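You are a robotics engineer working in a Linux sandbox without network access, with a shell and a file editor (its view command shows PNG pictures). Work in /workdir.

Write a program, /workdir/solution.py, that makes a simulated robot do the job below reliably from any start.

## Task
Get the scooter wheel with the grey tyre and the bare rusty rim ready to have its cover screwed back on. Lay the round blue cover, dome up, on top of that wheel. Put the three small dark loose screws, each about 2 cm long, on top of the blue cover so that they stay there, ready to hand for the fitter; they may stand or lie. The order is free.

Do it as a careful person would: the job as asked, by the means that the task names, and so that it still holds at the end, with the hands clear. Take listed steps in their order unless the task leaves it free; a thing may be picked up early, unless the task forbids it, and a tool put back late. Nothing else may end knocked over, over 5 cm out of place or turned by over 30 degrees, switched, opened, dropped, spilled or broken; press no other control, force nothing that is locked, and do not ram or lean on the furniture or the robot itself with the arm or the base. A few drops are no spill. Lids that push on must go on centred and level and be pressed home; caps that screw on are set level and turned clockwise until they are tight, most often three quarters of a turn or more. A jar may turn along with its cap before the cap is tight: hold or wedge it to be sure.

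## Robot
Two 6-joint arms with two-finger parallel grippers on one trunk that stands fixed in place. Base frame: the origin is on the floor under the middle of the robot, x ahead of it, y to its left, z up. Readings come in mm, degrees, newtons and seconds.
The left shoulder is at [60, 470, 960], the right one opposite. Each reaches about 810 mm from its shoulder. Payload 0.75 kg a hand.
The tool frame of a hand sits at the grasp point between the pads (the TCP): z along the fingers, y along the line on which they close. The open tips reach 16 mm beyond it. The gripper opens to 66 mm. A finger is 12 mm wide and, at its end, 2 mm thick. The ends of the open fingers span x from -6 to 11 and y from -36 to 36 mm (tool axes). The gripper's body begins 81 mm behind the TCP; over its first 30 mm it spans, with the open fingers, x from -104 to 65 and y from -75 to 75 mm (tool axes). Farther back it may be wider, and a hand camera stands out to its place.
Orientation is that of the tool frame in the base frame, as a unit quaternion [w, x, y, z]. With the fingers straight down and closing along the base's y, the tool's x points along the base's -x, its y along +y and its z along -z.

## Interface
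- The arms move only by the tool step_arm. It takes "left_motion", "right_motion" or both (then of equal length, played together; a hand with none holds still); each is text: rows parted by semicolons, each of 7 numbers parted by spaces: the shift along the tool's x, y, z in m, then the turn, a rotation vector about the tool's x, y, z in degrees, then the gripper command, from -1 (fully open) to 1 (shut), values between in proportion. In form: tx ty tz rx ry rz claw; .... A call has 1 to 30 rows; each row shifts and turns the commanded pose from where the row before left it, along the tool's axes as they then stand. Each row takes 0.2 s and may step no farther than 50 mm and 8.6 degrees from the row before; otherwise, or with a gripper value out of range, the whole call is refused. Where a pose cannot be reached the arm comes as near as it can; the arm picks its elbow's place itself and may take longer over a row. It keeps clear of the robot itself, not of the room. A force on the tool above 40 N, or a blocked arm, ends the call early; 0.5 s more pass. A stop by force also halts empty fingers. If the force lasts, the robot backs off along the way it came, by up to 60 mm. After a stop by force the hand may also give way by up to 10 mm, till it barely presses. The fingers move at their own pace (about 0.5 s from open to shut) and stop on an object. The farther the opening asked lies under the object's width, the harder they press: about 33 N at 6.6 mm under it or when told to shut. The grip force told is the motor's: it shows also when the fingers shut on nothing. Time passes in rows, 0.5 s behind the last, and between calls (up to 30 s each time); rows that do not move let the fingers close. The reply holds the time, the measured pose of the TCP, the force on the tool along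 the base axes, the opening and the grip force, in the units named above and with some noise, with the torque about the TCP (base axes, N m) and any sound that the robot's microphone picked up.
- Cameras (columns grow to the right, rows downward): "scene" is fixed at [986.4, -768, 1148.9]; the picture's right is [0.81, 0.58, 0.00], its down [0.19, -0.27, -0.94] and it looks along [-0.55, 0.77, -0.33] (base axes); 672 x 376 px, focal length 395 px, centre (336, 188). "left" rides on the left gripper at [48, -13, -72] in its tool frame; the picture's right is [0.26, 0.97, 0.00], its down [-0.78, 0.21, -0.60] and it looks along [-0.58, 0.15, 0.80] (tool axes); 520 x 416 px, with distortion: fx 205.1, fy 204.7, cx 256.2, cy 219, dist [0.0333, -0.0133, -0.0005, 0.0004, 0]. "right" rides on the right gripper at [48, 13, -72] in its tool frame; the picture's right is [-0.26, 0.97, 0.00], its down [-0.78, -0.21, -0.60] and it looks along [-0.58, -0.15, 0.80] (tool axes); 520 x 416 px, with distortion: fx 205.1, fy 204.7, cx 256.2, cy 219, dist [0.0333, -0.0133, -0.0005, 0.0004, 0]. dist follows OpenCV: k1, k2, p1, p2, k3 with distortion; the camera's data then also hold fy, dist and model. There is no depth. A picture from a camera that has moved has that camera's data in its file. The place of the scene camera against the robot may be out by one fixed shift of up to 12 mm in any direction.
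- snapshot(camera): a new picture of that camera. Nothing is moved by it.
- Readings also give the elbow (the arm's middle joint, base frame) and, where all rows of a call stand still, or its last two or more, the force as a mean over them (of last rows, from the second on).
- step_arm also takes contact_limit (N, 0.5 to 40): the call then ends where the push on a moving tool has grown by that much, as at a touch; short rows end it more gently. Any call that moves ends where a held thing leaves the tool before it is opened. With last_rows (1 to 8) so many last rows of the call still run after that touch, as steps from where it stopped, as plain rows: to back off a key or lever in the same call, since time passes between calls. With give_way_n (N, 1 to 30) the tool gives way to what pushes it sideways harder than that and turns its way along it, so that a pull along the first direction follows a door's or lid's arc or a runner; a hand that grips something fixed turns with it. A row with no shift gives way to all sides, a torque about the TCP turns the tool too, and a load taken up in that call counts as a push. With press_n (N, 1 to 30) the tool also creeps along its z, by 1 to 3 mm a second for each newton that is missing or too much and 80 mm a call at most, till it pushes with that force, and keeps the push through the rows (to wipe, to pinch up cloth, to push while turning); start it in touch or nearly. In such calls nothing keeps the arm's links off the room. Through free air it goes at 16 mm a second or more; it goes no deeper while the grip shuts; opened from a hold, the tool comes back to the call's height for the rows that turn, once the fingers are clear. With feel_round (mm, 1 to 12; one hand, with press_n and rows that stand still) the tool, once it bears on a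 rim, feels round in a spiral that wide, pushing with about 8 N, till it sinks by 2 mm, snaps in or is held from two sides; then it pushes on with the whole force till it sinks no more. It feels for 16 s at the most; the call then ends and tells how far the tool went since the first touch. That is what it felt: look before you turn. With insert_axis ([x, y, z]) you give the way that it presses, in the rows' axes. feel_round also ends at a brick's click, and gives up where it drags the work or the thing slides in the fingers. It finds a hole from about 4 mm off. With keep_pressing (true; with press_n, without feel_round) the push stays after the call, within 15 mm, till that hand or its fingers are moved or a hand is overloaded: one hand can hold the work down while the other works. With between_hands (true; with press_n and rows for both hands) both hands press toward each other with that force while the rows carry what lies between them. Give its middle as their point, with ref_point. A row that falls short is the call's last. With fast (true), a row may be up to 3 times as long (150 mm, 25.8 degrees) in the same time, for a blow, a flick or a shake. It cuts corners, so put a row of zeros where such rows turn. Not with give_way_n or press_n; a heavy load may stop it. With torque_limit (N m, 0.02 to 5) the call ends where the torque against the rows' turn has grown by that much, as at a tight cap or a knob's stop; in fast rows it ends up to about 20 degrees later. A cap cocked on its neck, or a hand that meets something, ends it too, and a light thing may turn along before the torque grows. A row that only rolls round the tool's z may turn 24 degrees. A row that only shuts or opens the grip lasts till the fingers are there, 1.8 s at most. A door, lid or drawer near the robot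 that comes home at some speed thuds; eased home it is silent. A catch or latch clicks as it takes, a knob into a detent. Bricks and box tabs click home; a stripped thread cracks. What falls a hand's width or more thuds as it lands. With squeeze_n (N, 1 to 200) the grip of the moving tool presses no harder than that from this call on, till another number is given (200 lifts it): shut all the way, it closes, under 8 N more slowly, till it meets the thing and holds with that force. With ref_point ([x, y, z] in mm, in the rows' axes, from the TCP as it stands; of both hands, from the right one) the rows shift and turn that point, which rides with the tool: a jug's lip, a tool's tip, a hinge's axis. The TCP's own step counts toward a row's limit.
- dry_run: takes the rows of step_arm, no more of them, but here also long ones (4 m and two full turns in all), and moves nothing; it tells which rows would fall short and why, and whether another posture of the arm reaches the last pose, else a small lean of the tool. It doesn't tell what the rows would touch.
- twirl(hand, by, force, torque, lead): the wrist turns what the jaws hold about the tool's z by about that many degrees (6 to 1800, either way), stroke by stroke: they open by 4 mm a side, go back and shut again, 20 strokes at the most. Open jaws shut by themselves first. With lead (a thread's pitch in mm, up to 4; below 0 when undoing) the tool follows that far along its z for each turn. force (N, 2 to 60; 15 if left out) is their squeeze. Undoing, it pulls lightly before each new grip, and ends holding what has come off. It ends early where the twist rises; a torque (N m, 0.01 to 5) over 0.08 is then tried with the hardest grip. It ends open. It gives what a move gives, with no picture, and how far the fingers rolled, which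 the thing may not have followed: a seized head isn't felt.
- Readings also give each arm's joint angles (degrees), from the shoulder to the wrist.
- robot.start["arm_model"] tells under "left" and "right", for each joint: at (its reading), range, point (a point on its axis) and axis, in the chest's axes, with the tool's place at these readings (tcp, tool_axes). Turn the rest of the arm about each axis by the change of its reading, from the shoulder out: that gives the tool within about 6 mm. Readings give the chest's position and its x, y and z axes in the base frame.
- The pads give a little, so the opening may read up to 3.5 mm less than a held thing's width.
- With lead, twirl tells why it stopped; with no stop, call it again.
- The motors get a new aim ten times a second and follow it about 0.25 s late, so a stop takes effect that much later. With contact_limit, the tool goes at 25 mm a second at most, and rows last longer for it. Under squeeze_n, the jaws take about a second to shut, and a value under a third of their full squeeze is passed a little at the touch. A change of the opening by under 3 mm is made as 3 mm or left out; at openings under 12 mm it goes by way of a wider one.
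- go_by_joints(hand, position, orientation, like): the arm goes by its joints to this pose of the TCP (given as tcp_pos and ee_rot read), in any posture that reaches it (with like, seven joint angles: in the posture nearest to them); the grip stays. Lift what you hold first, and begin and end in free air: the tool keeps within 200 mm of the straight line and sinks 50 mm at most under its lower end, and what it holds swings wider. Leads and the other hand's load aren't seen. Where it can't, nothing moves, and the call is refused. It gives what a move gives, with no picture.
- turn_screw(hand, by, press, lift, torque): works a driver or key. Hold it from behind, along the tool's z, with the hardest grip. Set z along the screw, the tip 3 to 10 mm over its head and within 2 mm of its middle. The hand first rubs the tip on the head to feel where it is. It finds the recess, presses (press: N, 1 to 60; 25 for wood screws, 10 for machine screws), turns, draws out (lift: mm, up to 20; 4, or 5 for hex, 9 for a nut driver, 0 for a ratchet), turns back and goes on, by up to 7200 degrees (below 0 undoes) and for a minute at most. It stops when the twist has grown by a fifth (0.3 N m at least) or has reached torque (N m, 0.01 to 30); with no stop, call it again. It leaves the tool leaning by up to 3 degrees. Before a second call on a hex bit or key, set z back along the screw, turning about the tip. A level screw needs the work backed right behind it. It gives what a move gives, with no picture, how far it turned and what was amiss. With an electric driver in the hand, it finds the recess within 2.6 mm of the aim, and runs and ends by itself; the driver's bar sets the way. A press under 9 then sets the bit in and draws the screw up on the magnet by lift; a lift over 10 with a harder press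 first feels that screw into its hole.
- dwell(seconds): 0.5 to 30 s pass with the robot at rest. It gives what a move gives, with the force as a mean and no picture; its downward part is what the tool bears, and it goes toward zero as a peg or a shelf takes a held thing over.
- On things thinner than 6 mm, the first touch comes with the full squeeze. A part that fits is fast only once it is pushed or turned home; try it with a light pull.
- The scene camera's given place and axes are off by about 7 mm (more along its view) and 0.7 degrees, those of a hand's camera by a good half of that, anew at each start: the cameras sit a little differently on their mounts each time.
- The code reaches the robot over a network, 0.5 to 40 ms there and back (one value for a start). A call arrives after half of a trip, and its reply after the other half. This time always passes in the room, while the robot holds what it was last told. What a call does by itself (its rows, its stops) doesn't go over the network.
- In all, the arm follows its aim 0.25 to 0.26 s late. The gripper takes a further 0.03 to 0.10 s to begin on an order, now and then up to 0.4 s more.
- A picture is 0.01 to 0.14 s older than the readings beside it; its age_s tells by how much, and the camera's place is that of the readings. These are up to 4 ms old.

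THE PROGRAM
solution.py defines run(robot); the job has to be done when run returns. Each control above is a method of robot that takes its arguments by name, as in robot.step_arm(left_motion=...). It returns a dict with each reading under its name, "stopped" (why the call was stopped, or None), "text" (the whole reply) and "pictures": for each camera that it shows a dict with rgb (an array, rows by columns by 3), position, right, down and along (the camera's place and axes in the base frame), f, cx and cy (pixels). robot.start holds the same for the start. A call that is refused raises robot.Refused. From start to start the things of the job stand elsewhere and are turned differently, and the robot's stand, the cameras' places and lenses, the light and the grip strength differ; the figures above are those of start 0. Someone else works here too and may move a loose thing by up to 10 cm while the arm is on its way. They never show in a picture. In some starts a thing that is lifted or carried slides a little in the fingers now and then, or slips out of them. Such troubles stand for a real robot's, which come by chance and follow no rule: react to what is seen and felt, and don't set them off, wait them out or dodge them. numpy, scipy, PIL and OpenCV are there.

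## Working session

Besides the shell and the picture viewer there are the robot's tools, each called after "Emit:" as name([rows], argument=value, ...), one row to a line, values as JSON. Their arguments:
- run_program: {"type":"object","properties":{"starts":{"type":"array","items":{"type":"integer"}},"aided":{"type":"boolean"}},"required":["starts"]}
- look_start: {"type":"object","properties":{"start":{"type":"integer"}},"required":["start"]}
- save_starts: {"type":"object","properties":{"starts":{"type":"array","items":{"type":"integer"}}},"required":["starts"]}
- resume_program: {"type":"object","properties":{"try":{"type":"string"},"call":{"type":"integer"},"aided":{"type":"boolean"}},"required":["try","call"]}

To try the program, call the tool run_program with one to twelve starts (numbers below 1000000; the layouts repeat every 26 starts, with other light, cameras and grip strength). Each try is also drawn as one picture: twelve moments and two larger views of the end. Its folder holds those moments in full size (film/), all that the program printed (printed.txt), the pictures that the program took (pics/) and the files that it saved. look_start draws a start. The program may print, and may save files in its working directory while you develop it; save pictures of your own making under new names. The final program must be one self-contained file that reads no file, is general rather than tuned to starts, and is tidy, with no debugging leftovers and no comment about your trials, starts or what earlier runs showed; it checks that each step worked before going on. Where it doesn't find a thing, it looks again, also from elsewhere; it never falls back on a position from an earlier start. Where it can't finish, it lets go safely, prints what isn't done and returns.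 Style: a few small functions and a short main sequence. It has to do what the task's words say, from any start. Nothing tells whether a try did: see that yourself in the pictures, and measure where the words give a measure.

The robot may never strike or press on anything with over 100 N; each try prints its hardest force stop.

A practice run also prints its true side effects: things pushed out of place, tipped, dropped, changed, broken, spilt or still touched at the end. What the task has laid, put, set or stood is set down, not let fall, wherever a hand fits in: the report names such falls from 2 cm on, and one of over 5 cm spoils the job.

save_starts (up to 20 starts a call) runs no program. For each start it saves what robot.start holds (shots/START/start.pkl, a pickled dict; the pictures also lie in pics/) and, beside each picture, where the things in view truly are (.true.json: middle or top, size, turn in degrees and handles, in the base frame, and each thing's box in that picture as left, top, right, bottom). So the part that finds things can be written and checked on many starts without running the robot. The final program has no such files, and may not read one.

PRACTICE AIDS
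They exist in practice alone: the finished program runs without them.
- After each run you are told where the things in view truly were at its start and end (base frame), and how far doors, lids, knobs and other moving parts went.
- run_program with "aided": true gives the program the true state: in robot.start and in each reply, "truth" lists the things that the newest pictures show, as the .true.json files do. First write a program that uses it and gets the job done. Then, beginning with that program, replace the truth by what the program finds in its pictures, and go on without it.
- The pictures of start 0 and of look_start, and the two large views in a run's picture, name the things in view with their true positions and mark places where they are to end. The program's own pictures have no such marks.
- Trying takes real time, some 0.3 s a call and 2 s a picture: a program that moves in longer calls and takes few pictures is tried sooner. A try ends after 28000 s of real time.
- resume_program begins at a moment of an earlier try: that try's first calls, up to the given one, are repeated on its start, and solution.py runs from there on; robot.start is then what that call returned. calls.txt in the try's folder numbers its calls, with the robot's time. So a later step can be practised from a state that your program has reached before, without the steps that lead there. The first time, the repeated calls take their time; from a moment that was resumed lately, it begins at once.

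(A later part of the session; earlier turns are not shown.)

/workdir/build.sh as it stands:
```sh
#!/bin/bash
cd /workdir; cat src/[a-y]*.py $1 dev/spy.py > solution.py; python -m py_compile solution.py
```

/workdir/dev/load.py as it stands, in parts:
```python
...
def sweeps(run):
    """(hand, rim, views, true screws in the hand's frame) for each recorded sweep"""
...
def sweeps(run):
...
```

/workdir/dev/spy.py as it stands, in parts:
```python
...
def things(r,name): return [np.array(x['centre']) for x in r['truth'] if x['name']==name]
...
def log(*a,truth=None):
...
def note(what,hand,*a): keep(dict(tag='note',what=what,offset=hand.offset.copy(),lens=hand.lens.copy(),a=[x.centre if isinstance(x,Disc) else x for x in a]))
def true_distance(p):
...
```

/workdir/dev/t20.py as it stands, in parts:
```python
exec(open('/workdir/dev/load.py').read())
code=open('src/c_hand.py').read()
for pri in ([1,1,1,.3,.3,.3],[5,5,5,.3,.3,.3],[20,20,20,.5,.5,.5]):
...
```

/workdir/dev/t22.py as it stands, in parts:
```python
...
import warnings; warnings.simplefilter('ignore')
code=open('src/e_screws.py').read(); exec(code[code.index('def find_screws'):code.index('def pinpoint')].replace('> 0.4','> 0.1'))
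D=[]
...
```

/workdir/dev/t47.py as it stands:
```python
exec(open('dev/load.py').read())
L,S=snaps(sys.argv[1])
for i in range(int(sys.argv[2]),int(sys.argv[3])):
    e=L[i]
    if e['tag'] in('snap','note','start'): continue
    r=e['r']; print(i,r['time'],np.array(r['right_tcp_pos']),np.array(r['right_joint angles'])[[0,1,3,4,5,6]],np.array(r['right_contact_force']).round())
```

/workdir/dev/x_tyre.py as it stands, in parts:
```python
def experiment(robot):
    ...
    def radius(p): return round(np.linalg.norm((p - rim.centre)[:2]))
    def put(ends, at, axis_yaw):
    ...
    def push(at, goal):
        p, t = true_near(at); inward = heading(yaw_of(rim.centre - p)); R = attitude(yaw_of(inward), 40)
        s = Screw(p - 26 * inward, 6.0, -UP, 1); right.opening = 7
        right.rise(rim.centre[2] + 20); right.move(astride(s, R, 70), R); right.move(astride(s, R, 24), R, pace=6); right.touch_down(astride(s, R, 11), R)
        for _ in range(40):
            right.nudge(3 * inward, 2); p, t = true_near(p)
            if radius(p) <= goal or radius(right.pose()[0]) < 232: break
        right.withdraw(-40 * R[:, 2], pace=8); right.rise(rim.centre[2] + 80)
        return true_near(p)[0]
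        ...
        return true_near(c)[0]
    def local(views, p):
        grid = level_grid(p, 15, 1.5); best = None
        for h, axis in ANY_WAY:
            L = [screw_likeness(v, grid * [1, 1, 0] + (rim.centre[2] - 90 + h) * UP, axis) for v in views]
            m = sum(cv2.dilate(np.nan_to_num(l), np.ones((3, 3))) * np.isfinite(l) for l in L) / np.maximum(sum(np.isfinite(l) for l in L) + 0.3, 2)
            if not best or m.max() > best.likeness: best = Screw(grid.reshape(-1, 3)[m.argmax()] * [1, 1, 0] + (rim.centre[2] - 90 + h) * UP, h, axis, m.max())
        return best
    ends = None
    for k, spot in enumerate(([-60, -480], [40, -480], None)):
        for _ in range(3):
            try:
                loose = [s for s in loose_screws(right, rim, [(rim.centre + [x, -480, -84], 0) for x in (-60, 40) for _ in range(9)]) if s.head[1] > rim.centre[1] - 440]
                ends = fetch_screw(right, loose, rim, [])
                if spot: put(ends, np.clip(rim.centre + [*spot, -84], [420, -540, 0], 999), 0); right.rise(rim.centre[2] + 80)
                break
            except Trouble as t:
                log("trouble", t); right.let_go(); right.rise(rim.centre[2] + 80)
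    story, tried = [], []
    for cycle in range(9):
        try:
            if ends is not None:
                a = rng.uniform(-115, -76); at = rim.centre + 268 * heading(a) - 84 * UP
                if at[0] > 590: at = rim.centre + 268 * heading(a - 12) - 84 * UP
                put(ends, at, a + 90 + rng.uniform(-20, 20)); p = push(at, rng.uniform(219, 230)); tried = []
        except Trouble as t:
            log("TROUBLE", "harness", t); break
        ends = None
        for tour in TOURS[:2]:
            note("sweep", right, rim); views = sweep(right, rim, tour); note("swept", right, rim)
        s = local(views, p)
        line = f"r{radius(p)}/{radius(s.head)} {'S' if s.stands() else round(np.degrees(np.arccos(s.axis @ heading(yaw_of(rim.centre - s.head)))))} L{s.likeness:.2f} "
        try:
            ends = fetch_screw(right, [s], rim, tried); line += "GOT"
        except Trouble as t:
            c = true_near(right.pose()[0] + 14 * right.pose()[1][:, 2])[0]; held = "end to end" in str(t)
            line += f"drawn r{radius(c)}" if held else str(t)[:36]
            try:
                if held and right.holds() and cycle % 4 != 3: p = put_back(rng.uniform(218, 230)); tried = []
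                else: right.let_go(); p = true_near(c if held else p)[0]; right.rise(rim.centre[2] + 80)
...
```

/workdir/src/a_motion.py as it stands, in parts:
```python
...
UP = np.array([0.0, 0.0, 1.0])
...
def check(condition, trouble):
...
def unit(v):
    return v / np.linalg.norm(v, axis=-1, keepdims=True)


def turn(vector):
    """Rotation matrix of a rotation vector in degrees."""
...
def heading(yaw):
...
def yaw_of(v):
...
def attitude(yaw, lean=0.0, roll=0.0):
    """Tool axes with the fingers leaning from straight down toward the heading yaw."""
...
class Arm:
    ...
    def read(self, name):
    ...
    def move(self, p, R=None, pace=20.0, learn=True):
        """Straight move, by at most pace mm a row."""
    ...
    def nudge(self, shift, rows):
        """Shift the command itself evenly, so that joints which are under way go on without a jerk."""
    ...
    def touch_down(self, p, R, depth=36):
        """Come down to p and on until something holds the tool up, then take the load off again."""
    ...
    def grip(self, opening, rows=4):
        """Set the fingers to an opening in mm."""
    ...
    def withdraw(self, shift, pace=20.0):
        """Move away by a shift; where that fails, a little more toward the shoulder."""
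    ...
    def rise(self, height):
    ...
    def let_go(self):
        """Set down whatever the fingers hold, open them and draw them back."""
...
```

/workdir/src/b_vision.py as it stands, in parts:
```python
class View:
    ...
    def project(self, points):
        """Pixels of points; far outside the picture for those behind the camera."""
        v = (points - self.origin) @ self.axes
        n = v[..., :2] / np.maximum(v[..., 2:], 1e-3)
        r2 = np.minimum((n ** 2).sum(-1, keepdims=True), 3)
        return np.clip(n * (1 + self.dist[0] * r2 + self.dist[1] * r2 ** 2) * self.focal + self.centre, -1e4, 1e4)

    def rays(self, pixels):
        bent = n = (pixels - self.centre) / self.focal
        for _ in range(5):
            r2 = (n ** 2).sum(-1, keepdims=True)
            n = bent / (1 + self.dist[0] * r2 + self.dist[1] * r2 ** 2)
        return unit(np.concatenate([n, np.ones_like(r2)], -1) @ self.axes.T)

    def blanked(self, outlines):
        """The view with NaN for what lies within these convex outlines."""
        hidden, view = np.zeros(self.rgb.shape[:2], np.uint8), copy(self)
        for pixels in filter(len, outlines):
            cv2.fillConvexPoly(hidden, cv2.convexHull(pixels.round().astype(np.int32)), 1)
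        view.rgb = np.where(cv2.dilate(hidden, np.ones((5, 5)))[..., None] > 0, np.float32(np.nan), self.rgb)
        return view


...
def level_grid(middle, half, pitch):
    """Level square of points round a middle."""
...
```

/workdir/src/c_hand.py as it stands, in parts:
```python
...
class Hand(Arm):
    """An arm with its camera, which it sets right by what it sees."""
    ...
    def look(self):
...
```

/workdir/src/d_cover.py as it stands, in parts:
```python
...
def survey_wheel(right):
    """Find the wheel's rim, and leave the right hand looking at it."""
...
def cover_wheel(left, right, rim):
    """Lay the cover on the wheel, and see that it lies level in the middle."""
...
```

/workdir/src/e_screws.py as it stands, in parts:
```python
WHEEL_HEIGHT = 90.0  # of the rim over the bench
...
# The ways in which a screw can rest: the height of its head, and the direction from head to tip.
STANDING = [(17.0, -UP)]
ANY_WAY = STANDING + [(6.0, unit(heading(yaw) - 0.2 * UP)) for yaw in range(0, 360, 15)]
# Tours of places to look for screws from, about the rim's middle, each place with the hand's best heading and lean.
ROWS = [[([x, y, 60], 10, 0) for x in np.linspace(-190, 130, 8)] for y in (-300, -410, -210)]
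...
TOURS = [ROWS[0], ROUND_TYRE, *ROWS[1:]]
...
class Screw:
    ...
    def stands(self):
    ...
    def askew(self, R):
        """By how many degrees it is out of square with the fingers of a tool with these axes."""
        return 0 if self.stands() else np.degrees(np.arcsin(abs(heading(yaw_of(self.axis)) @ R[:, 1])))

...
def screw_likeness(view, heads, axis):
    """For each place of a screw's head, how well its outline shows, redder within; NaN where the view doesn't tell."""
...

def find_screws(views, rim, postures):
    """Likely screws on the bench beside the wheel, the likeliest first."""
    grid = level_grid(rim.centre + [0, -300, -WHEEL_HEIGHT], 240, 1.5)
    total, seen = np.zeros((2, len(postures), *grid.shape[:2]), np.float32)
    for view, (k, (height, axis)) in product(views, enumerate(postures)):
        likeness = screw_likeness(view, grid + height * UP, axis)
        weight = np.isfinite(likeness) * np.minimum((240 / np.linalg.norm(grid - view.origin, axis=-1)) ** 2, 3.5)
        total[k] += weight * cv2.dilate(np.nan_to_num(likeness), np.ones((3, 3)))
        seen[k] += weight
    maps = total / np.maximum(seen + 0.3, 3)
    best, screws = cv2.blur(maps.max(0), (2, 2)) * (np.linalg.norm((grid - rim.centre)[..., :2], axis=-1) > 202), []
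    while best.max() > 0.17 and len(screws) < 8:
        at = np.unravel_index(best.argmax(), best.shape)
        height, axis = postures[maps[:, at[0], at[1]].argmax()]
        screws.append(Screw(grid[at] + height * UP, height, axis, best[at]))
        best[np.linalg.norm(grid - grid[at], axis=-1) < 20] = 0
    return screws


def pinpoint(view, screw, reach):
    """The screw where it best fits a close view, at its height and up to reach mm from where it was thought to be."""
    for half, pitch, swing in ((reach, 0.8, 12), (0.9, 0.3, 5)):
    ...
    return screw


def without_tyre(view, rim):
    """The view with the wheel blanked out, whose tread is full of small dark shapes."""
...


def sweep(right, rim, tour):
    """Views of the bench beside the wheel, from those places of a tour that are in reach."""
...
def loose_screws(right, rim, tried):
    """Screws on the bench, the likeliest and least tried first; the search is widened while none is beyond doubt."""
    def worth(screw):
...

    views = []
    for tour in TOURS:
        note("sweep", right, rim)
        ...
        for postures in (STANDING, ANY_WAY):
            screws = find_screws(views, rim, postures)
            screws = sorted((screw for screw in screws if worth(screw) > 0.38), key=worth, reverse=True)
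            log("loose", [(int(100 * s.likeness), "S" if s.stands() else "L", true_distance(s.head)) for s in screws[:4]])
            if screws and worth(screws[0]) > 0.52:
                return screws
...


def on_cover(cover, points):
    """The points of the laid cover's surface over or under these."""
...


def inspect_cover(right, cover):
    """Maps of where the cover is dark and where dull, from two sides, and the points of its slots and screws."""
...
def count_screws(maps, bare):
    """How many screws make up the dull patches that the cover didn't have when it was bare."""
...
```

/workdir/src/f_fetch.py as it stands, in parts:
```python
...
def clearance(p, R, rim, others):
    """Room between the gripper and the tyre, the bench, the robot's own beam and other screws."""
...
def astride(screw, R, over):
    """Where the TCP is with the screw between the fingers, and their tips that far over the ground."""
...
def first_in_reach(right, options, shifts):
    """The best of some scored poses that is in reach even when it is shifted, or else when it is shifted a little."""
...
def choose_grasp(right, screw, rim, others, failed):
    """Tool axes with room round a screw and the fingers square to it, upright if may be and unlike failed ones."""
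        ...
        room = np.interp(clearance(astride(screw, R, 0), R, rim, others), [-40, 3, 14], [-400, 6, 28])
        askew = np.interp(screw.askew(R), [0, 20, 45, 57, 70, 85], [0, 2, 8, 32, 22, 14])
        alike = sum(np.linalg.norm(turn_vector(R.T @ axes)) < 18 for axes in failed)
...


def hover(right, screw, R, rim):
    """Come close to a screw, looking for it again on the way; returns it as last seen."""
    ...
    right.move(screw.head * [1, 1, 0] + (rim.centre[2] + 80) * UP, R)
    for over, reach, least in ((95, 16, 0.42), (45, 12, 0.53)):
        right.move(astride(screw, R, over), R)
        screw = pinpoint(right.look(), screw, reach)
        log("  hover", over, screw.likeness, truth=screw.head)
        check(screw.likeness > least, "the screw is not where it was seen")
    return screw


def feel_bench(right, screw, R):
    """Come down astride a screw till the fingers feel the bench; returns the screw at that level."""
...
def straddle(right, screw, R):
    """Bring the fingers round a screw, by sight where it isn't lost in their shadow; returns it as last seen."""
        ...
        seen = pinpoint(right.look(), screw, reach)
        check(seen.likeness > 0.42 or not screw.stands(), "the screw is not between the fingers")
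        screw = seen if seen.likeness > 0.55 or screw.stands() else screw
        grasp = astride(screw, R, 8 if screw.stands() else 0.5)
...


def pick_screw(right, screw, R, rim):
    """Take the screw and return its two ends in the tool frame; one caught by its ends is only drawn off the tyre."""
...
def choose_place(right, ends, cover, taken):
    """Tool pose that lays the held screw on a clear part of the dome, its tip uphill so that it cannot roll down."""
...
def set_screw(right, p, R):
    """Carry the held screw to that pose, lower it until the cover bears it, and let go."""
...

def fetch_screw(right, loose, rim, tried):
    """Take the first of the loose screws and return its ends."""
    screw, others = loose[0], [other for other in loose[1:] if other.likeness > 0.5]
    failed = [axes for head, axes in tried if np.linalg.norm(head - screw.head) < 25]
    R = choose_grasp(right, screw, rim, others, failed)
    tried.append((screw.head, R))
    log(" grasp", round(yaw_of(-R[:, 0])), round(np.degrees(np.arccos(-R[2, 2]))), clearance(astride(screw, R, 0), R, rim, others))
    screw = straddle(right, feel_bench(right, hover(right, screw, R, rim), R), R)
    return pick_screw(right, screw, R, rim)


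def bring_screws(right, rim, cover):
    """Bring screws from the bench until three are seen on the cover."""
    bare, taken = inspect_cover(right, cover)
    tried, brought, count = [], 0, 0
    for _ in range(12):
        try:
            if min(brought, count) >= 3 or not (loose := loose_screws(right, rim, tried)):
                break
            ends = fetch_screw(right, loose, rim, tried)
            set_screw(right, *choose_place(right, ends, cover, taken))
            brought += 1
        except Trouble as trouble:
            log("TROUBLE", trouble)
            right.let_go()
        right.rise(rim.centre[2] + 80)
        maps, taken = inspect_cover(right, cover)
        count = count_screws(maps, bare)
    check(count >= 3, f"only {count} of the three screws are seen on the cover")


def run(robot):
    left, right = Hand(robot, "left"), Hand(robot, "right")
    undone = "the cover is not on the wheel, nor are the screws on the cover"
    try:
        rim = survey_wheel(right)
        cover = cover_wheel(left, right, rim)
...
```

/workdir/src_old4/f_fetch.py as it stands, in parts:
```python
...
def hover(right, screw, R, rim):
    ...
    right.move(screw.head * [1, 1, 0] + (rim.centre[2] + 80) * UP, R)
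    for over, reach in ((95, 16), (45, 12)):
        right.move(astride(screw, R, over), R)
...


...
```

```bash
cd /workdir && python - <<'EOF'
s=open('src/e_screws.py').read()
a=s.index('def pinpoint('); b=s.index('def without_tyre(')
s=s[:a]+'''def pinpoint(view, screw, reach, swing=12):
    """The screw where it best fits a close view, at its height and up to reach mm and swing degrees from before."""
    for half, pitch, angles in ((reach, 0.8, range(-swing, swing + 1, 12)), (0.9, 0.3, (-5, 0, 5))):
        fits = []
        for axis in [turn(angle * UP) @ screw.axis for angle in ((0,) if screw.stands() else angles)]:
            heads = level_grid(screw.head + 4 * (screw.axis - axis), half, pitch)
            likeness = np.nan_to_num(screw_likeness(view, heads, axis))
            fits.append(Screw(heads.reshape(-1, 3)[likeness.argmax()], screw.height, axis, likeness.max()))
        screw = max(fits, key=lambda fit: fit.likeness)
    return screw


'''+s[b:]
s=s.replace('''            screws = find_screws(views, rim, postures)
            screws = sorted((screw for screw in screws if worth(screw) > 0.38), key=worth, reverse=True)
''','''            screws = sorted(find_screws(views, rim, postures), key=worth, reverse=True)
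''').replace("if screws and worth(screws[0]) > 0.52:","if screws and worth(screws[0]) > 0.42:")
open('src/e_screws.py','w').write(s)

s=open('src/f_fetch.py').read()
s=s.replace("[0, 20, 45, 57, 70, 85], [0, 2, 8, 32, 22, 14]","[0, 20, 45, 55, 63, 72, 85], [0, 2, 8, 45, 45, 22, 14]")
s=s.replace("for over, reach, least in ((95, 16, 0.42), (45, 12, 0.53)):","for over, reach in ((95, 16), (45, 12)):")
s=s.replace("screw = pinpoint(right.look(), screw, reach)\n        log(\"  hover\"","screw = pinpoint(right.look(), screw, reach, 180)\n        log(\"  hover\"")
s=s.replace("check(screw.likeness > least, ","check(screw.likeness > 0.3, ")
s=s.replace('log("  hover", over, screw.likeness,','log("  hover", over, screw.likeness, "S" if screw.stands() else round(yaw_of(screw.axis)),')
s=s.replace("check(seen.likeness > 0.42 or","check(seen.likeness > 0.3 or").replace("seen.likeness > 0.55 or","seen.likeness > 0.42 or")
a=s.index('def fetch_screw('); b=s.index('def run(')
s=s[:a]+'''def fetch_screw(right, loose, rim, tried):
    """Take the first of the loose screws and return its ends; tried lists the places and grasps of all attempts."""
    screw, others = loose[0], [other for other in loose[1:] if other.likeness > 0.3]
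    failed = [R for head, grasps in tried for R in grasps if np.linalg.norm(head - screw.head) < 25]
    tried.append((screw.head, grasps := []))
    for _ in range(2):
        R = choose_grasp(right, screw, rim, others, failed)
        log(" grasp", round(yaw_of(-R[:, 0])), round(np.degrees(np.arccos(-R[2, 2]))), clearance(astride(screw, R, 0), R, rim, others), "S" if screw.stands() else round(yaw_of(screw.axis)))
        expected, screw = screw.askew(R), hover(right, screw, R, rim)
        if abs(screw.askew(R) - expected) < 15:
            break
    grasps.append(R)
    return pick_screw(right, straddle(right, feel_bench(right, screw, R), R), R, rim)


def bring_screws(right, rim, cover):
    """Bring screws from the bench until three are seen on the cover."""
    bare, taken = inspect_cover(right, cover)
    tried, brought, count = [], 0, 0
    for _ in range(12):
        try:
            if count >= 3 or not (loose := loose_screws(right, rim, tried)):
                break
            ends = fetch_screw(right, loose, rim, tried)
            brought += 1
            set_screw(right, *choose_place(right, ends, cover, taken))
        except Trouble as trouble:
            log("TROUBLE", trouble)
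            right.let_go()
        right.rise(rim.centre[2] + 80)
        maps, taken = inspect_cover(right, cover)
        count = min(count_screws(maps, bare), brought)
    check(count >= 3, f"only {count} of the three screws are seen on the cover")


'''+s[b:]
open('src/f_fetch.py','w').write(s)

s=open('dev/x_tyre.py').read()
a=s.index('    def local('); b=s.index('    ends = None\n')
s=s[:a]+s[b:]
s=s.replace("(rim.centre + [x, -480, -84], 0) for x in (-60, 40) for _ in range(9)","(c, []) for c in parked for _ in range(9)")
s=s.replace("    ends = None\n    for k, spot in enumerate(([-60, -480], [40, -480], None)):","    ends = None; parked = [np.array([x, max(rim.centre[1] - 465, -520), rim.centre[2] - 84]) for x in (430, 480)]\n    for k, spot in enumerate((*parked, None)):")
s=s.replace("if spot: put(ends, np.clip(rim.centre + [*spot, -84], [420, -540, 0], 999), 0)","if spot is not None: put(ends, spot, 0)")
s=s.replace("if s.head[1] > rim.centre[1] - 440]","if s.head[1] > parked[0][1] + 35]")
s=s.replace('''        for tour in TOURS[:2]:
            note("sweep", right, rim); views = sweep(right, rim, tour); note("swept", right, rim)
        s = local(views, p)
''','''        found = [s for s in loose_screws(right, rim, tried + [(c, []) for c in parked for _ in range(9)]) if s.head[1] > parked[0][1] + 35]
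        if not found: story.append(f"r{radius(p)} unseen"); break
        s = found[0]
''').replace('''L{s.likeness:.2f} "''','''L{s.likeness:.2f} d{np.linalg.norm((s.head - p)[:2]):.0f} "''')
s=s.replace("right.nudge(3 * inward, 2)","right.nudge(3 * inward + 0.25 * UP, 2)").replace("for cycle in range(9)","for cycle in range(8)")
open('dev/x_tyre.py','w').write(s)
EOF
./build.sh dev/x_tyre.py
```

```text
(no output)
```

Emit:
run_program(starts=[28,34,21,12,33], aided=true)

```text
start 28: the program ran to its end; ended at 2294 s after 1045 calls; force stops 1, the hardest at 40 N; side effects: none; picture: runs/032_start28/film.png
truly, at the start (base frame, mm): wheel cover middle [500.0, 240.0, 901.0], turned -90.0 degrees; scooter wheel middle [470.0, -70.0, 767.0], turned -90.0 degrees; cover screw middle [420.0, -310.0, 730.0], turned -108.0 degrees; cover screw middle [345.0, -319.0, 730.0], turned -91.0 degrees; cover screw middle [466.0, -419.0, 730.0], turned 93.0 degrees; spark plug middle [641.0, 551.0, 926.0], turned -90.0 degrees; old engine middle [686.0, 744.0, 852.0], turned -90.0 degrees
truly, at the end (base frame, mm): wheel cover middle [500.0, 240.0, 901.0], turned -90.0 degrees; scooter wheel middle [470.0, -70.0, 767.0], turned -90.0 degrees; cover screw middle [414.0, -308.0, 730.0], turned -144.0 degrees; spark plug middle [641.0, 551.0, 926.0], turned -90.0 degrees; old engine middle [686.0, 744.0, 852.0], turned -90.0 degrees; brake drum middle [712.0, -391.0, 738.0], turned -90.0 degrees; hammer middle [786.0, -177.0, 861.0], turned -93.0 degrees; crankcase half middle [701.0, -585.0, 759.0], turned -90.0 degrees
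truly, parts that move: wheel axle turns from 0 (shut) to 360 (open) degrees: 0 at the start, 0 to 0 on the way, 0 at the end
TROUBLE !! 298 stopped in row 1 (right hand): the force on the tool passed its limit  []
TROUBLE r223/218 125 L0.37 d11 stopped in row 1 (right hand): the f | r222/216 125 L0.34 d11 GOT | r220/214 168 L0.33 d7 GOT | r221/215 167 L0.27 d6 GOT | r244/243 S L0.23 d4 the screw is not where it was seen | r244/244 S L0.22 d5 the screw is not where it was seen | r244/243 S L0.23 d4 the screw is not where it was seen | r244/243 S L0.24 d4 the screw is not where it was seen

start 34: the program ran to its end; ended at 2080 s after 1071 calls; force stops 0; side effects: none; picture: runs/032_start34/film.png
truly, at the start (base frame, mm): wheel cover middle [550.0, 290.0, 901.0], turned -90.0 degrees; scooter wheel middle [520.0, -20.0, 767.0], turned -90.0 degrees; cover screw middle [499.0, -310.0, 730.0], turned 95.0 degrees; cover screw middle [449.0, -332.0, 730.0], turned -154.0 degrees; cover screw middle [639.0, -358.0, 730.0], turned -125.0 degrees; spark plug middle [691.0, 601.0, 926.0], turned -90.0 degrees; old engine middle [736.0, 794.0, 852.0], turned -90.0 degrees
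truly, at the end (base frame, mm): wheel cover middle [550.0, 290.0, 901.0], turned -90.0 degrees; scooter wheel middle [520.0, -20.0, 767.0], turned -90.0 degrees; cover screw middle [486.0, -294.0, 725.0], turned 107.0 degrees; brake drum middle [762.0, -341.0, 738.0], turned -90.0 degrees; spark plug middle [691.0, 601.0, 926.0], turned -90.0 degrees; old engine middle [736.0, 794.0, 852.0], turned -90.0 degrees; crankcase half middle [751.0, -535.0, 759.0], turned -90.0 degrees; hammer middle [835.0, -127.0, 861.0], turned -93.0 degrees
truly, parts that move: wheel axle turns from 0 (shut) to 360 (open) degrees: 0 at the start, 0 to 0 on the way, 0 at the end
TROUBLE r223/218 106 L0.39 d10 drawn r274 | r221/215 119 L0.34 d12 GOT | r221/211 169 L0.41 d10 GOT | r265/258 164 L0.57 d7 GOT | r249/241 161 L0.52 d10 GOT | r238/232 139 L0.42 d10 GOT | r244/238 161 L0.47 d6 GOT | r226/224 98 L0.40 d5 drawn r277

start 21: the program ran to its end; ended at 814 s after 415 calls; force stops 0; side effects: none; picture: runs/032_start21/film.png
truly, at the start (base frame, mm): wheel cover middle [600.0, 340.0, 901.0], turned -90.0 degrees; scooter wheel middle [570.0, 30.0, 767.0], turned -90.0 degrees; cover screw middle [563.0, -231.0, 730.0], turned -37.0 degrees; cover screw middle [511.0, -227.0, 730.0], turned -37.0 degrees; cover screw middle [651.0, -282.0, 730.0], turned -7.0 degrees
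truly, at the end (base frame, mm): wheel cover middle [600.0, 340.0, 901.0], turned -90.0 degrees; scooter wheel middle [570.0, 30.0, 767.0], turned -90.0 degrees; cover screw middle [475.0, -433.0, 725.0], turned -105.0 degrees; cover screw middle [421.0, -435.0, 725.0], turned -113.0 degrees; cover screw middle [567.0, -199.0, 730.0], turned 34.0 degrees; brake drum middle [812.0, -291.0, 738.0], turned -90.0 degrees; hammer middle [886.0, -77.0, 861.0], turned -93.0 degrees; screwdriver middle [824.0, 165.0, 865.0], turned 6.0 degrees; gear shaft middle [975.0, -324.0, 742.0], turned -90.0 degrees; crankcase half middle [801.0, -485.0, 759.0], turned -90.0 degrees; wheel axle middle [1073.0, -78.0, 931.0], turned to 0.0 degrees (shut 0.0, open 360.0); axle nut middle [1080.0, -76.0, 964.0], turned -89.0 degrees
truly, parts that move: wheel axle turns from 0 (shut) to 360 (open) degrees: 0 at the start, 0 to 0 on the way, 0 at the end
TROUBLE r227/228 11 L0.18 d6 GOT | r229 unseen

start 12: the program ran to its end; ended at 1433 s after 692 calls; force stops 1, the hardest at 41 N; side effects: none; picture: runs/032_start12/film.png
truly, at the start (base frame, mm): wheel cover middle [500.0, 290.0, 901.0], turned -90.0 degrees; scooter wheel middle [470.0, -20.0, 767.0], turned -90.0 degrees; cover screw middle [516.0, -334.0, 730.0], turned 87.0 degrees; cover screw middle [405.0, -258.0, 730.0], turned 2.0 degrees; cover screw middle [578.0, -349.0, 730.0], turned 53.0 degrees; grease tin middle [500.0, 290.0, 809.0], turned -90.0 degrees; screwdriver middle [724.0, 115.0, 865.0], turned 6.0 degrees
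truly, at the end (base frame, mm): wheel cover middle [500.0, 290.0, 901.0], turned -90.0 degrees; scooter wheel middle [470.0, -20.0, 767.0], turned -90.0 degrees; cover screw middle [487.0, -491.0, 725.0], turned -111.0 degrees; cover screw middle [365.0, -268.0, 725.0], turned 47.0 degrees; grease tin middle [500.0, 290.0, 809.0], turned -90.0 degrees; clutch cover middle [456.0, -617.0, 740.0], turned -90.0 degrees; brake drum middle [712.0, -341.0, 738.0], turned -90.0 degrees; screwdriver middle [724.0, 115.0, 865.0], turned 6.0 degrees
truly, parts that move: wheel axle turns from 0 (shut) to 360 (open) degrees: 0 at the start, 0 to 0 on the way, 0 at the end
TROUBLE !! 733 stopped in row 3 (right hand): the force on the tool passed its limit  []
TROUBLE harness stopped in row 3 (right hand): the force on the tool passed its limit at 41 N (the readings are from after the stop); the commanded pose is now the measured one
TROUBLE r228/230 99 L0.41 d2 drawn r276 | r224/226 95 L0.36 d2 drawn r278 | r224/227 90 L0.35 d3 drawn r275 | r229/233 72 L0.41 d5 drawn r275 | r273/276 73 L0.69 d4 GOT

start 33: the program ran to its end; ended at 1723 s after 941 calls; force stops 0; side effects: none; picture: runs/032_start33/film.png
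truly, at the start (base frame, mm): wheel cover middle [550.0, 340.0, 901.0], turned -90.0 degrees; scooter wheel middle [520.0, 30.0, 767.0], turned -90.0 degrees; cover screw middle [516.0, -233.0, 730.0], turned 141.0 degrees; cover screw middle [442.0, -210.0, 730.0], turned -170.0 degrees; cover screw middle [592.0, -287.0, 730.0], turned 142.0 degrees; spark plug middle [691.0, 651.0, 926.0], turned -90.0 degrees; old engine middle [736.0, 844.0, 852.0], turned -90.0 degrees
truly, at the end (base frame, mm): wheel cover middle [550.0, 340.0, 901.0], turned -90.0 degrees; scooter wheel middle [520.0, 30.0, 767.0], turned -90.0 degrees; cover screw middle [394.0, -193.0, 725.0], turned 17.0 degrees; spark plug middle [691.0, 651.0, 926.0], turned -90.0 degrees; old engine middle [736.0, 844.0, 852.0], turned -90.0 degrees; brake drum middle [762.0, -291.0, 738.0], turned -90.0 degrees
truly, parts that move: wheel axle turns from 0 (shut) to 360 (open) degrees: 0 at the start, 0 to 0 on the way, 0 at the end
TROUBLE r270/279 17 L0.61 d9 GOT | r246/252 45 L0.69 d8 GOT | r253/258 47 L0.58 d8 GOT | r229/237 11 L0.48 d8 GOT | r261/266 57 L0.64 d9 GOT | r238/240 71 L0.52 d6 drawn r277 | r224/225 80 L0.39 d8 drawn r262 | r222/220 105 L0.35 d8 drawn r257
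```

```bash
cd /workdir; grep -v loose runs/032_start28/log.txt | tail -12 | cut -c1-140; echo; tail -22 runs/032_start21/log.txt | cut -c1-150; echo; grep -B8 '!!' runs/032_start28/log.txt | cut -c1-130 | head -9
```

```text
[855] story r244/243 S L0.23 d4 the screw is not where it was seen
[936]  grasp 66 16 15.13 S
[939]   hover 95 0.18 S | [414, -308, 730] tilt 180 yaw -144.0
[942] story r244/244 S L0.22 d5 the screw is not where it was seen
[1023]  grasp 66 16 14.8 S
[1026]   hover 95 0.2 S | [414, -308, 730] tilt 180 yaw -144.0
[1029] story r244/243 S L0.23 d4 the screw is not where it was seen
[1110]  grasp 66 16 14.8 S
[1113]   hover 95 0.19 S | [414, -308, 730] tilt 180 yaw -144.0
[1116] story r244/243 S L0.24 d4 the screw is not where it was seen
[1116] TROUBLE r223/218 125 L0.37 d11 stopped in row 1 (right hand): the f | r222/216 125 L0.34 d11 GOT | r220/214 168 L0.33 d7 GOT | r221/2
[1116] MB 274 cpu 2331.21

[274] loose [(17, 'S', 194)]
[274] loose [(18, 'L', 14), (17, 'S', 194), (52, 'L', 23), (49, 'L', 24)]
[292] loose []
[292] loose [(18, 'L', 14), (52, 'L', 23), (49, 'L', 24)]
[292]  grasp 89 32 14.3 90
[295]   hover 95 0.48 83 | [560, -197, 730] tilt 180 yaw 14.0
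[297]   hover 45 0.55 83 | [560, -197, 730] tilt 180 yaw 14.0
[306]   bench 0.58 | [560, -197, 730] tilt 180 yaw 14.0
[307]   align 0.33 [-3.5  2.2  1.7] [0. 0. 0.] | [560, -197, 730] tilt 180 yaw 14.0
[317]   align 0.33 [-1.2 -0.7  1.3] [-0.4 -0.8  0. ] | [560, -197, 730] tilt 180 yaw 14.0
[318]   grip 3.8 6 | [560, -198, 731] tilt 159 yaw 14.0
[319] story r227/228 11 L0.18 d6 GOT
[386] loose [(22, 'S', 11)]
[386] loose [(22, 'S', 11)]
[402] loose []
[402] loose [(17, 'L', 14)]
[422] loose []
[422] loose [(17, 'L', 14), (50, 'L', 23), (47, 'L', 24)]
[440] loose []
[440] loose [(50, 'L', 23), (47, 'L', 24)]
[440] TROUBLE r227/228 11 L0.18 d6 GOT | r229 unseen
[440] MB 253 cpu 590.32

[279] loose [(18, 'S', 10)]
[279] loose [(36, 'L', 12), (53, 'L', 17), (48, 'L', 14)]
[279]  grasp 82 48 3.97 -165
[282]   hover 95 0.61 -153 | [383, -275, 725] tilt 79 yaw -109.0
[284]   hover 45 0.7 -165 | [383, -275, 725] tilt 79 yaw -109.0
[291]   bench 0.37 | [383, -275, 725] tilt 79 yaw -109.0
[292]   align 0.41 [-6.   1.7  6. ] [0. 0. 0.] | [383, -275, 725] tilt 79 yaw -109.0
[297]   align 0.37 [-0.2  0.9 -0.2] [ 0.5 -0.1  0. ] | [383, -275, 725] tilt 79 yaw -109.0
[298] TROUBLE !! 298 stopped in row 1 (right hand): the force on the tool passed its limit  []
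```

```bash
cd /workdir && python - <<'EOF'
s=open('src/e_screws.py').read()
s=s.replace('''STANDING = [(17.0, -UP)]
ANY_WAY = STANDING + [(6.0, unit(heading(yaw) - 0.2 * UP)) for yaw in range(0, 360, 15)]
''','''POSTURES = [(17.0, -UP), (3.0, UP)] + [(6.0, unit(heading(yaw) - 0.2 * UP)) for yaw in range(0, 360, 15)]
''')
s=s.replace("return 0 if self.stands() else np.degrees(np.arcsin(abs(heading(yaw_of(self.axis)) @ R[:, 1])))","return np.degrees(np.arcsin(min(abs(self.axis @ R[:, 1]) / 0.98, 1)))")
a=s.index('def find_screws('); b=s.index('def pinpoint(')
s=s[:a]+'''def evidence(view, bench, height, axis):
    """How like a screw in one posture each place on the bench is, weighted by the view's closeness, and the weights."""
    likeness = screw_likeness(view, bench + height * UP, axis)
    weight = np.isfinite(likeness) * np.minimum((240 / np.linalg.norm(bench - view.origin, axis=-1)) ** 2, 3.5)
    return weight * cv2.dilate(np.nan_to_num(likeness), np.ones((3, 3))), weight


def likely_screws(sums, bench, rim):
    """The screws that the evidence summed up for each posture speaks for."""
    maps, screws = sums[:, 0] / np.maximum(sums[:, 1] + 0.3, 3), []
    best = cv2.blur(maps.max(0), (2, 2)) * (np.linalg.norm((bench - rim.centre)[..., :2], axis=-1) > 202)
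    while best.max() > 0.17 and len(screws) < 8:
        at = np.unravel_index(best.argmax(), best.shape)
        height, axis = POSTURES[maps[:, at[0], at[1]].argmax()]
        screws.append(Screw(bench[at] + height * UP, height, axis, best[at]))
        best[np.linalg.norm(bench - bench[at], axis=-1) < 20] = 0
    return screws


'''+s[b:]
a=s.index('    views = []\n    for tour in TOURS'); b=s.index('def on_cover(')
s=s[:a]+'''    bench = level_grid(rim.centre + [0, -300, -WHEEL_HEIGHT], 240, 1.5)
    sums = np.zeros((len(POSTURES), 2, *bench.shape[:2]), np.float32)
    for tour in TOURS:
        note("sweep", right, rim)
        views = sweep(right, rim, tour)
        note("swept", right, rim)
        for postures in ([0], range(1, len(POSTURES))):
            for view, k in product(views, postures):
                sums[k] += evidence(view, bench, *POSTURES[k])
            screws = sorted(likely_screws(sums, bench, rim), key=worth, reverse=True)
            log("loose", [(int(100 * s.likeness), int(s.height), true_distance(s.head)) for s in screws[:4]])
            if screws and worth(screws[0]) > 0.42:
                return screws
    return screws


'''+s[b:]
open('src/e_screws.py','w').write(s)
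EOF
cat > dev/t64.py <<'EOF'
exec(open('dev/load.py').read())
import cProfile,pstats
def search(views,rim):
    bench = level_grid(rim.centre + [0, -300, -WHEEL_HEIGHT], 240, 1.5); sums = np.zeros((len(POSTURES), 2, *bench.shape[:2]), np.float32)
    for view,k in product(views,range(len(POSTURES))): sums[k]+=evidence(without_tyre(view,rim) if 0 else view,bench,*POSTURES[k])
    return likely_screws(sums,bench,rim)
for run in ('032_start21','032_start28')[:int(sys.argv[1])]:
    SW=sweeps(run); H,rim,V,T=SW[-4]; t=time.time(); pr=cProfile.Profile(); pr.enable()
    S=search([without_tyre(v,rim) for v in V],rim); pr.disable()
    print(run,round(time.time()-t),[(round(float(s.likeness),2),s.height,int(min(np.linalg.norm((s.head-c)[:2]) for c,t in T))) for s in S])
pstats.Stats(pr).sort_stats('tottime').print_stats(7)
EOF
OMP_NUM_THREADS=1 python dev/t64.py 2 | grep -v '^$' | cut -c1-170
```

```text
032_start21 32 [(0.27, 3.0, 6)]
032_start28 29 [(0.43, 3.0, 9)]
         278950 function calls in 28.928 seconds
   Ordered by: internal time
   List reduced from 142 to 7 due to restriction <7>
   ncalls  tottime  percall  cumtime  percall filename:lineno(function)
     1838    9.312    0.005   13.125    0.007 <string>:251(project)
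    10417    7.869    0.001    7.869    0.001 {method 'reduce' of 'numpy.ufunc' objects}
      811    4.070    0.005    6.039    0.007 <string>:642(screw_outline)
      208    2.657    0.013   28.005    0.135 <string>:674(screw_likeness)
     2641    1.164    0.000    1.164    0.000 {remap}
     3268    0.762    0.000    4.029    0.001 <string>:34(unit)
      811    0.619    0.001    1.755    0.002 <string>:666(all_round)
```

```bash
cd /workdir && python - <<'EOF'
s=open('src/b_vision.py').read()
a=s.index('        v = (points - self.origin) @ self.axes'); b=s.index('    def rays(')
s=s[:a]+'''        x, y, z = np.tensordot(self.axes, points - self.origin, (0, -1))
        z = np.maximum(z, 1e-3)
        r2 = np.minimum((x * x + y * y) / (z * z), 3)
        (fx, fy), (cx, cy), scale = self.focal, self.centre, (1 + r2 * (self.dist[0] + r2 * self.dist[1])) / z
        return np.clip(np.stack([x * scale * fx + cx, y * scale * fy + cy], -1), -1e4, 1e4)

'''+s[b:]
open('src/b_vision.py','w').write(s)
s=open('src/a_motion.py').read()
s=s.replace("return v / np.linalg.norm(v, axis=-1, keepdims=True)",'return v / np.sqrt(np.einsum("...i,...i", v, v))[..., None]')
open('src/a_motion.py','w').write(s)
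EOF
grep -n "\.rays(" src/*.py; OMP_NUM_THREADS=1 python dev/t64.py 1 | grep -v '^$' | cut -c1-170 | head -9
cat > dev/x_far.py <<'EOF'


def experiment(robot):
    left, right = Hand(robot, "left"), Hand(robot, "right")
    rim = survey_wheel(right); W = things(robot.start, "scooter wheel")[0]
    cover = cover_wheel(left, right, rim); bare, taken = inspect_cover(right, cover)
    rng = np.random.default_rng(int(abs(rim.centre[0]) * 1000) % 9999)
    def mine(c): return np.r_[(np.array(c) - W + rim.centre)[:2], rim.centre[2] - 84]
    def far(p): return round(np.linalg.norm((p - right.shoulder)[:2]))
    def put(ends, at):
        options = []
        for lean, swing in product(range(20, 49, 4), (-10, 0, 10)):
            R = attitude(yaw_of(at - right.shoulder) + swing, lean); head, tip = ends @ R.T
            options.append((rng.random(), at - (head + tip) / 2 * [1, 1, 0] - (min(head[2], tip[2] + 3) - 7) * UP, R))
        p, R = first_in_reach(right, options, (100 * UP, -5 * UP))
        right.rise(rim.centre[2] + 60); right.move(p * [1, 1, 0] + (rim.centre[2] + 60) * UP - 30 * heading(yaw_of(at - right.shoulder)), R); right.move(p + 40 * UP, R); right.touch_down(p + 12 * UP, R)
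        right.grip(24); right.withdraw(-50 * R[:, 2], pace=6); right.rise(rim.centre[2] + 80)
    story, tried, ends = [], [], None
    for cycle in range(9):
        try:
            loose = loose_screws(right, rim, tried)
            if not loose: story.append("unseen"); break
            s = max([s for s in loose if s.likeness > 0.3] or loose, key=lambda s: far(s.head)) if cycle > 1 else loose[0]
            story.append(f"d{far(s.head)} h{s.height:.0f} L{s.likeness:.2f}")
            ends = fetch_screw(right, [s], rim, tried); story[-1] += " GOT"
            if cycle < 2: set_screw(right, *choose_place(right, ends, cover, taken)); right.rise(rim.centre[2] + 80); maps, taken = inspect_cover(right, cover); continue
            while True:
                at = right.shoulder * [1, 1, 0] + rng.uniform(680, 712) * heading(rng.uniform(-10, 35)) + (rim.centre[2] - 84) * UP; d = (at - rim.centre)[:2]
                if np.linalg.norm(d) > 245 and np.linalg.norm(d - [242, -321]) > 100 and d[1] > -420 and d[0] < 215: break
            put(ends, at); tried = []
        except Trouble as t:
            story[-1] += " " + str(t)[:45]; right.let_go(); right.rise(rim.centre[2] + 80)
        log("story", story[-1])
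    log("TROUBLE", " | ".join(story))
EOF
python - <<'EOF'
import re
s=open('/workdir/src/b_vision.py').read()
a=s.index('    def rays('); b=s.index('    def blanked(')
if '.rays(' not in ''.join(open(f'/workdir/src/{n}').read() for n in ('c_hand.py','d_cover.py','e_screws.py','f_fetch.py','b_vision.py')):
    open('/workdir/src/b_vision.py','w').write(s[:a]+s[b:]); print('rays removed')
EOF
./build.sh dev/x_far.py
```

```text
032_start21 19 [(0.27, 3.0, 6)]
         353012 function calls in 18.867 seconds
   Ordered by: internal time
   List reduced from 153 to 7 due to restriction <7>
   ncalls  tottime  percall  cumtime  percall filename:lineno(function)
      860    4.777    0.006    5.929    0.007 <string>:643(screw_outline)
     1936    2.788    0.001    4.470    0.002 <string>:251(project)
      208    2.665    0.013   17.854    0.086 <string>:675(screw_likeness)
     5605    1.361    0.000    1.361    0.000 {method 'reduce' of 'numpy.ufunc' objects}
rays removed
```

Emit:
run_program(starts=[21,26,1004], aided=true)

```text
start 21: the program ran to its end; ended at 853 s after 480 calls; force stops 4, the hardest at 40 N; side effects: cover screw was let fall 4 cm into its place; picture: runs/033_start21/film.png
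truly, at the start (base frame, mm): wheel cover middle [600.0, 340.0, 901.0], turned -90.0 degrees; scooter wheel middle [570.0, 30.0, 767.0], turned -90.0 degrees; cover screw middle [563.0, -231.0, 730.0], turned -37.0 degrees; cover screw middle [511.0, -227.0, 730.0], turned -37.0 degrees; cover screw middle [651.0, -282.0, 730.0], turned -7.0 degrees
truly, at the end (base frame, mm): wheel cover middle [567.0, 32.0, 817.0], turned -65.0 degrees; scooter wheel middle [570.0, 30.0, 767.0], turned -90.0 degrees; cover screw middle [692.0, -222.0, 725.0], turned 171.0 degrees; cover screw middle [539.0, 12.0, 829.0], turned -60.0 degrees; cover screw middle [705.0, -192.0, 725.0], turned -35.0 degrees; brake drum middle [812.0, -291.0, 738.0], turned -90.0 degrees; hammer middle [886.0, -77.0, 861.0], turned -93.0 degrees; crankcase half middle [801.0, -485.0, 759.0], turned -90.0 degrees; gear shaft middle [975.0, -324.0, 742.0], turned -90.0 degrees; screwdriver middle [824.0, 165.0, 865.0], turned 6.0 degrees; grease tin middle [600.0, 340.0, 809.0], turned -90.0 degrees; wheel axle middle [1073.0, -78.0, 931.0], turned to 0.0 degrees (shut 0.0, open 360.0)
truly, parts that move: wheel axle turns from 0 (shut) to 360 (open) degrees: 0 at the start, 0 to 0 on the way, 0 at the end
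TROUBLE !! 204 stopped in row 4 (right hand): the force on the tool passed its limit  []
TROUBLE !! 309 stopped in row 4 (right hand): the held thing left the tool; the comma []
TROUBLE !! 357 stopped in row 4 (right hand): the force on the tool passed its limit  []
TROUBLE !! 405 stopped in row 4 (right hand): the force on the tool passed its limit  []
TROUBLE !! 454 stopped in row 4 (right hand): the force on the tool passed its limit  []
TROUBLE d529 h17 L0.69 GOT | d573 h17 L0.66 the screw is not where it was seen | d637 h17 L0.64 GOT stopped in row 4 (right hand): the force on t | d529 h6 L0.56 GOT | d707 h6 L0.55 stopped in row 4 (right hand): the held thing | d711 h6 L0.71 stopped in row 4 (right hand): the force on t | d711 h6 L0.72 stopped in row 4 (right hand): the force on t | d711 h6 L0.74 stopped in row 4 (right hand): the force on t | d713 h6 L0.72 something is in the way of the fingers

start 26: the program ran to its end; ended at 846 s after 505 calls; force stops 3, the hardest at 40 N; side effects: cover screw was let fall 4 cm into its place; picture: runs/033_start26/film.png
truly, at the start (base frame, mm): wheel cover middle [600.0, 240.0, 901.0], turned -90.0 degrees; scooter wheel middle [570.0, -70.0, 767.0], turned -90.0 degrees; cover screw middle [518.0, -319.0, 730.0], turned 62.0 degrees; cover screw middle [485.0, -344.0, 730.0], turned 30.0 degrees; cover screw middle [678.0, -394.0, 730.0], turned -140.0 degrees; old engine middle [786.0, 744.0, 852.0], turned -90.0 degrees; spark plug middle [741.0, 551.0, 926.0], turned -90.0 degrees
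truly, at the end (base frame, mm): wheel cover middle [569.0, -67.0, 817.0], turned -73.0 degrees; scooter wheel middle [570.0, -70.0, 767.0], turned -90.0 degrees; cover screw middle [744.0, -257.0, 725.0], turned -47.0 degrees; cover screw middle [774.0, -323.0, 725.0], turned 130.0 degrees; brake drum middle [812.0, -391.0, 738.0], turned -90.0 degrees; hammer middle [886.0, -177.0, 861.0], turned -93.0 degrees; gear shaft middle [975.0, -424.0, 742.0], turned -90.0 degrees; crankcase half middle [801.0, -585.0, 759.0], turned -90.0 degrees; screwdriver middle [824.0, 65.0, 865.0], turned 6.0 degrees; wheel axle middle [1073.0, -178.0, 931.0], turned to 0.0 degrees (shut 0.0, open 360.0); axle nut middle [1080.0, -176.0, 964.0], turned -89.0 degrees; spark plug middle [741.0, 551.0, 926.0], turned -90.0 degrees; grease tin middle [600.0, 240.0, 809.0], turned -90.0 degrees
truly, parts that move: wheel axle turns from 0 (shut) to 360 (open) degrees: 0 at the start, 0 to 0 on the way, 0 at the end
TROUBLE !! 425 stopped in row 13 (right hand): the force on the tool passed its limit []
TROUBLE !! 479 stopped in row 4 (right hand): the force on the tool passed its limit  []
TROUBLE !! 525 stopped in row 8 (right hand): the force on the tool passed its limit  []
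TROUBLE d442 h17 L0.69 the screw is not where it was seen | d481 h17 L0.66 GOT | d621 h17 L0.50 GOT | d697 h6 L0.48 GOT | d706 h6 L0.40 the fingers missed the screw | d415 h6 L0.53 GOT | d683 h6 L0.48 GOT stopped in row 13 (right hand): the force on  | d709 h6 L0.69 stopped in row 4 (right hand): the force on t | d709 h6 L0.67 stopped in row 8 (right hand): the force on t

start 1004: the program ran to its end; ended at 856 s after 534 calls; force stops 0; side effects: none; picture: runs/033_start1004/film.png
truly, at the start (base frame, mm): wheel cover middle [600.0, 340.0, 901.0], turned -90.0 degrees; scooter wheel middle [570.0, 30.0, 767.0], turned -90.0 degrees; cover screw middle [588.0, -221.0, 730.0], turned 31.0 degrees; cover screw middle [523.0, -232.0, 730.0], turned -103.0 degrees; cover screw middle [683.0, -255.0, 730.0], turned 145.0 degrees; old engine middle [786.0, 844.0, 852.0], turned -90.0 degrees; spark plug middle [741.0, 651.0, 926.0], turned -90.0 degrees
truly, at the end (base frame, mm): wheel cover middle [567.0, 32.0, 817.0], turned -64.0 degrees; scooter wheel middle [570.0, 30.0, 767.0], turned -90.0 degrees; cover screw middle [727.0, -458.0, 725.0], turned -155.0 degrees; cover screw middle [543.0, 5.0, 829.0], turned -62.0 degrees; cover screw middle [679.0, -316.0, 725.0], turned 172.0 degrees; crankcase half middle [823.0, -497.0, 759.0], turned -85.0 degrees; clutch cover middle [556.0, -567.0, 740.0], turned -90.0 degrees; brake drum middle [812.0, -291.0, 738.0], turned -90.0 degrees; grease tin middle [600.0, 340.0, 809.0], turned -90.0 degrees; spark plug middle [741.0, 651.0, 926.0], turned -90.0 degrees; hammer middle [886.0, -77.0, 861.0], turned -93.0 degrees
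truly, parts that move: wheel axle turns from 0 (shut) to 360 (open) degrees: 0 at the start, 0 to 0 on the way, 0 at the end
TROUBLE d531 h17 L0.71 GOT | d669 h17 L0.69 the screw is not where it was seen | d594 h17 L0.62 GOT | d679 h6 L0.47 GOT | d703 h6 L0.48 GOT | d689 h6 L0.62 the screw is held end to end | d680 h6 L0.55 the screw is held end to end | d674 h6 L0.44 the screw is held end to end | d669 h6 L0.33 the screw is held end to end
```

```bash
cd /workdir; grep -v loose runs/033_start21/log.txt | sed -n '/^\[29[0-9]\]/,/^\[41[0-9]\]/p' | cut -c1-125 | head -24; python dev/t47.py 033_start21 349 358;  python dev/t47.py 033_start26 474 480; python dev/t47.py 033_start26 522 526
```

```text
[293]  grasp 28 44 11.48 60
[296]   hover 95 0.82 53 | [718, -252, 725] tilt 79 yaw 178.0
[298]   hover 45 0.76 53 | [718, -252, 725] tilt 79 yaw 178.0
[306]   bench 1.35 | [718, -252, 725] tilt 79 yaw 178.0
[307]   align 0.63 [ 0.2 -0.3 -1. ] [0. 0. 0.] | [718, -252, 725] tilt 79 yaw 178.0
[308]   grip 8.4 20 | [715, -247, 726] tilt 72 yaw -177.0
[309] TROUBLE !! 309 stopped in row 4 (right hand): the held thing left the tool; the comma []
[312] story d707 h6 L0.55 stopped in row 4 (right hand): the held thing
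[348]  grasp 33 44 -8.93 45
[351]   hover 95 0.8 45 | [705, -192, 725] tilt 79 yaw -35.0
[353]   hover 45 0.82 40 | [705, -192, 725] tilt 79 yaw -35.0
[357] TROUBLE !! 357 stopped in row 4 (right hand): the force on the tool passed its limit  []
[360] story d711 h6 L0.71 stopped in row 4 (right hand): the force on t
[396]  grasp 33 44 -8.93 45
[399]   hover 95 0.79 45 | [705, -192, 725] tilt 79 yaw -35.0
[401]   hover 45 0.81 45 | [705, -192, 725] tilt 79 yaw -35.0
[405] TROUBLE !! 405 stopped in row 4 (right hand): the force on the tool passed its limit  []
[408] story d711 h6 L0.72 stopped in row 4 (right hand): the force on t
[444]  grasp 33 44 -8.93 45
[447]   hover 95 0.83 45 | [705, -192, 725] tilt 79 yaw -35.0
[449]   hover 45 0.82 45 | [705, -192, 725] tilt 79 yaw -35.0
[454] TROUBLE !! 454 stopped in row 4 (right hand): the force on the tool passed its limit  []
[457] story d711 h6 L0.74 stopped in row 4 (right hand): the force on t
[493]  grasp 34 48 -12.59 45
349 540.4 [ 618.4 -236.6  825.8] [ 18.6  39.6  86.7  42.7  18.6 -54.3] [18.  6. -8.]
351 542.5 [ 657.8 -214.1  775.2] [ 19.6  53.   70.6  35.2  20.6 -45.1] [-19.  -7.   6.]
353 545.1 [ 676.4 -203.   753.2] [ 20.5  59.8  61.1  27.2  22.3 -36.6] [-21.  -8.   8.]
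354 547.6 [ 688.5 -196.7  743.1] [ 20.6  64.   54.4  24.4  24.2 -34. ] [-28. -12.  12.]
355 548.9 [ 689.5 -197.   742.8] [ 20.6  64.2  54.1  24.3  24.2 -33.9] [-30. -12.  16.]
356 550.2 [ 690.7 -197.1  742.7] [ 20.6  64.4  53.7  24.6  24.3 -34.3] [ 2. -1.  1.]
357 551.5 [ 690.7 -197.   742.8] [ 20.6  64.4  53.7  24.6  24.3 -34.3] [-0. -1.  0.]
474 737.4 [ 712.5 -293.   767.2] [  9.5  58.8  65.1  64.4  21.7 -78.9] [-19.  -3.  12.]
475 740.1 [ 729.2 -292.9  764.6] [  9.4  62.3  58.4  58.5  22.6 -72.1] [-25. -11.  19.]
476 741.4 [ 730.9 -292.6  764.2] [  9.4  62.7  57.8  58.6  22.7 -72.1] [-16. -11.  18.]
477 742.8 [ 732.1 -293.   763.7] [  9.3  62.9  57.6  58.9  22.6 -72.1] [-24. -12.  23.]
478 744.4 [ 732.9 -293.4  764.2] [  9.2  63.1  57.4  60.   22.7 -73. ] [-0.  0.  2.]
479 745.8 [ 732.9 -293.3  764.4] [  9.2  63.1  57.4  60.4  22.7 -73.4] [ 8.  1. -1.]
523 838.3 [ 715.8 -292.5  767.3] [  9.7  59.3  63.7  61.2  21.7 -75.4] [-22.  -5.  11.]
524 840.3 [ 729.8 -293.1  765.2] [  9.5  62.2  58.2  57.   22.5 -70.4] [ 2. -0. -2.]
525 841.6 [ 730.4 -292.   766.2] [  9.5  62.3  58.3  58.5  22.5 -72. ] [12.  0. -3.]
```

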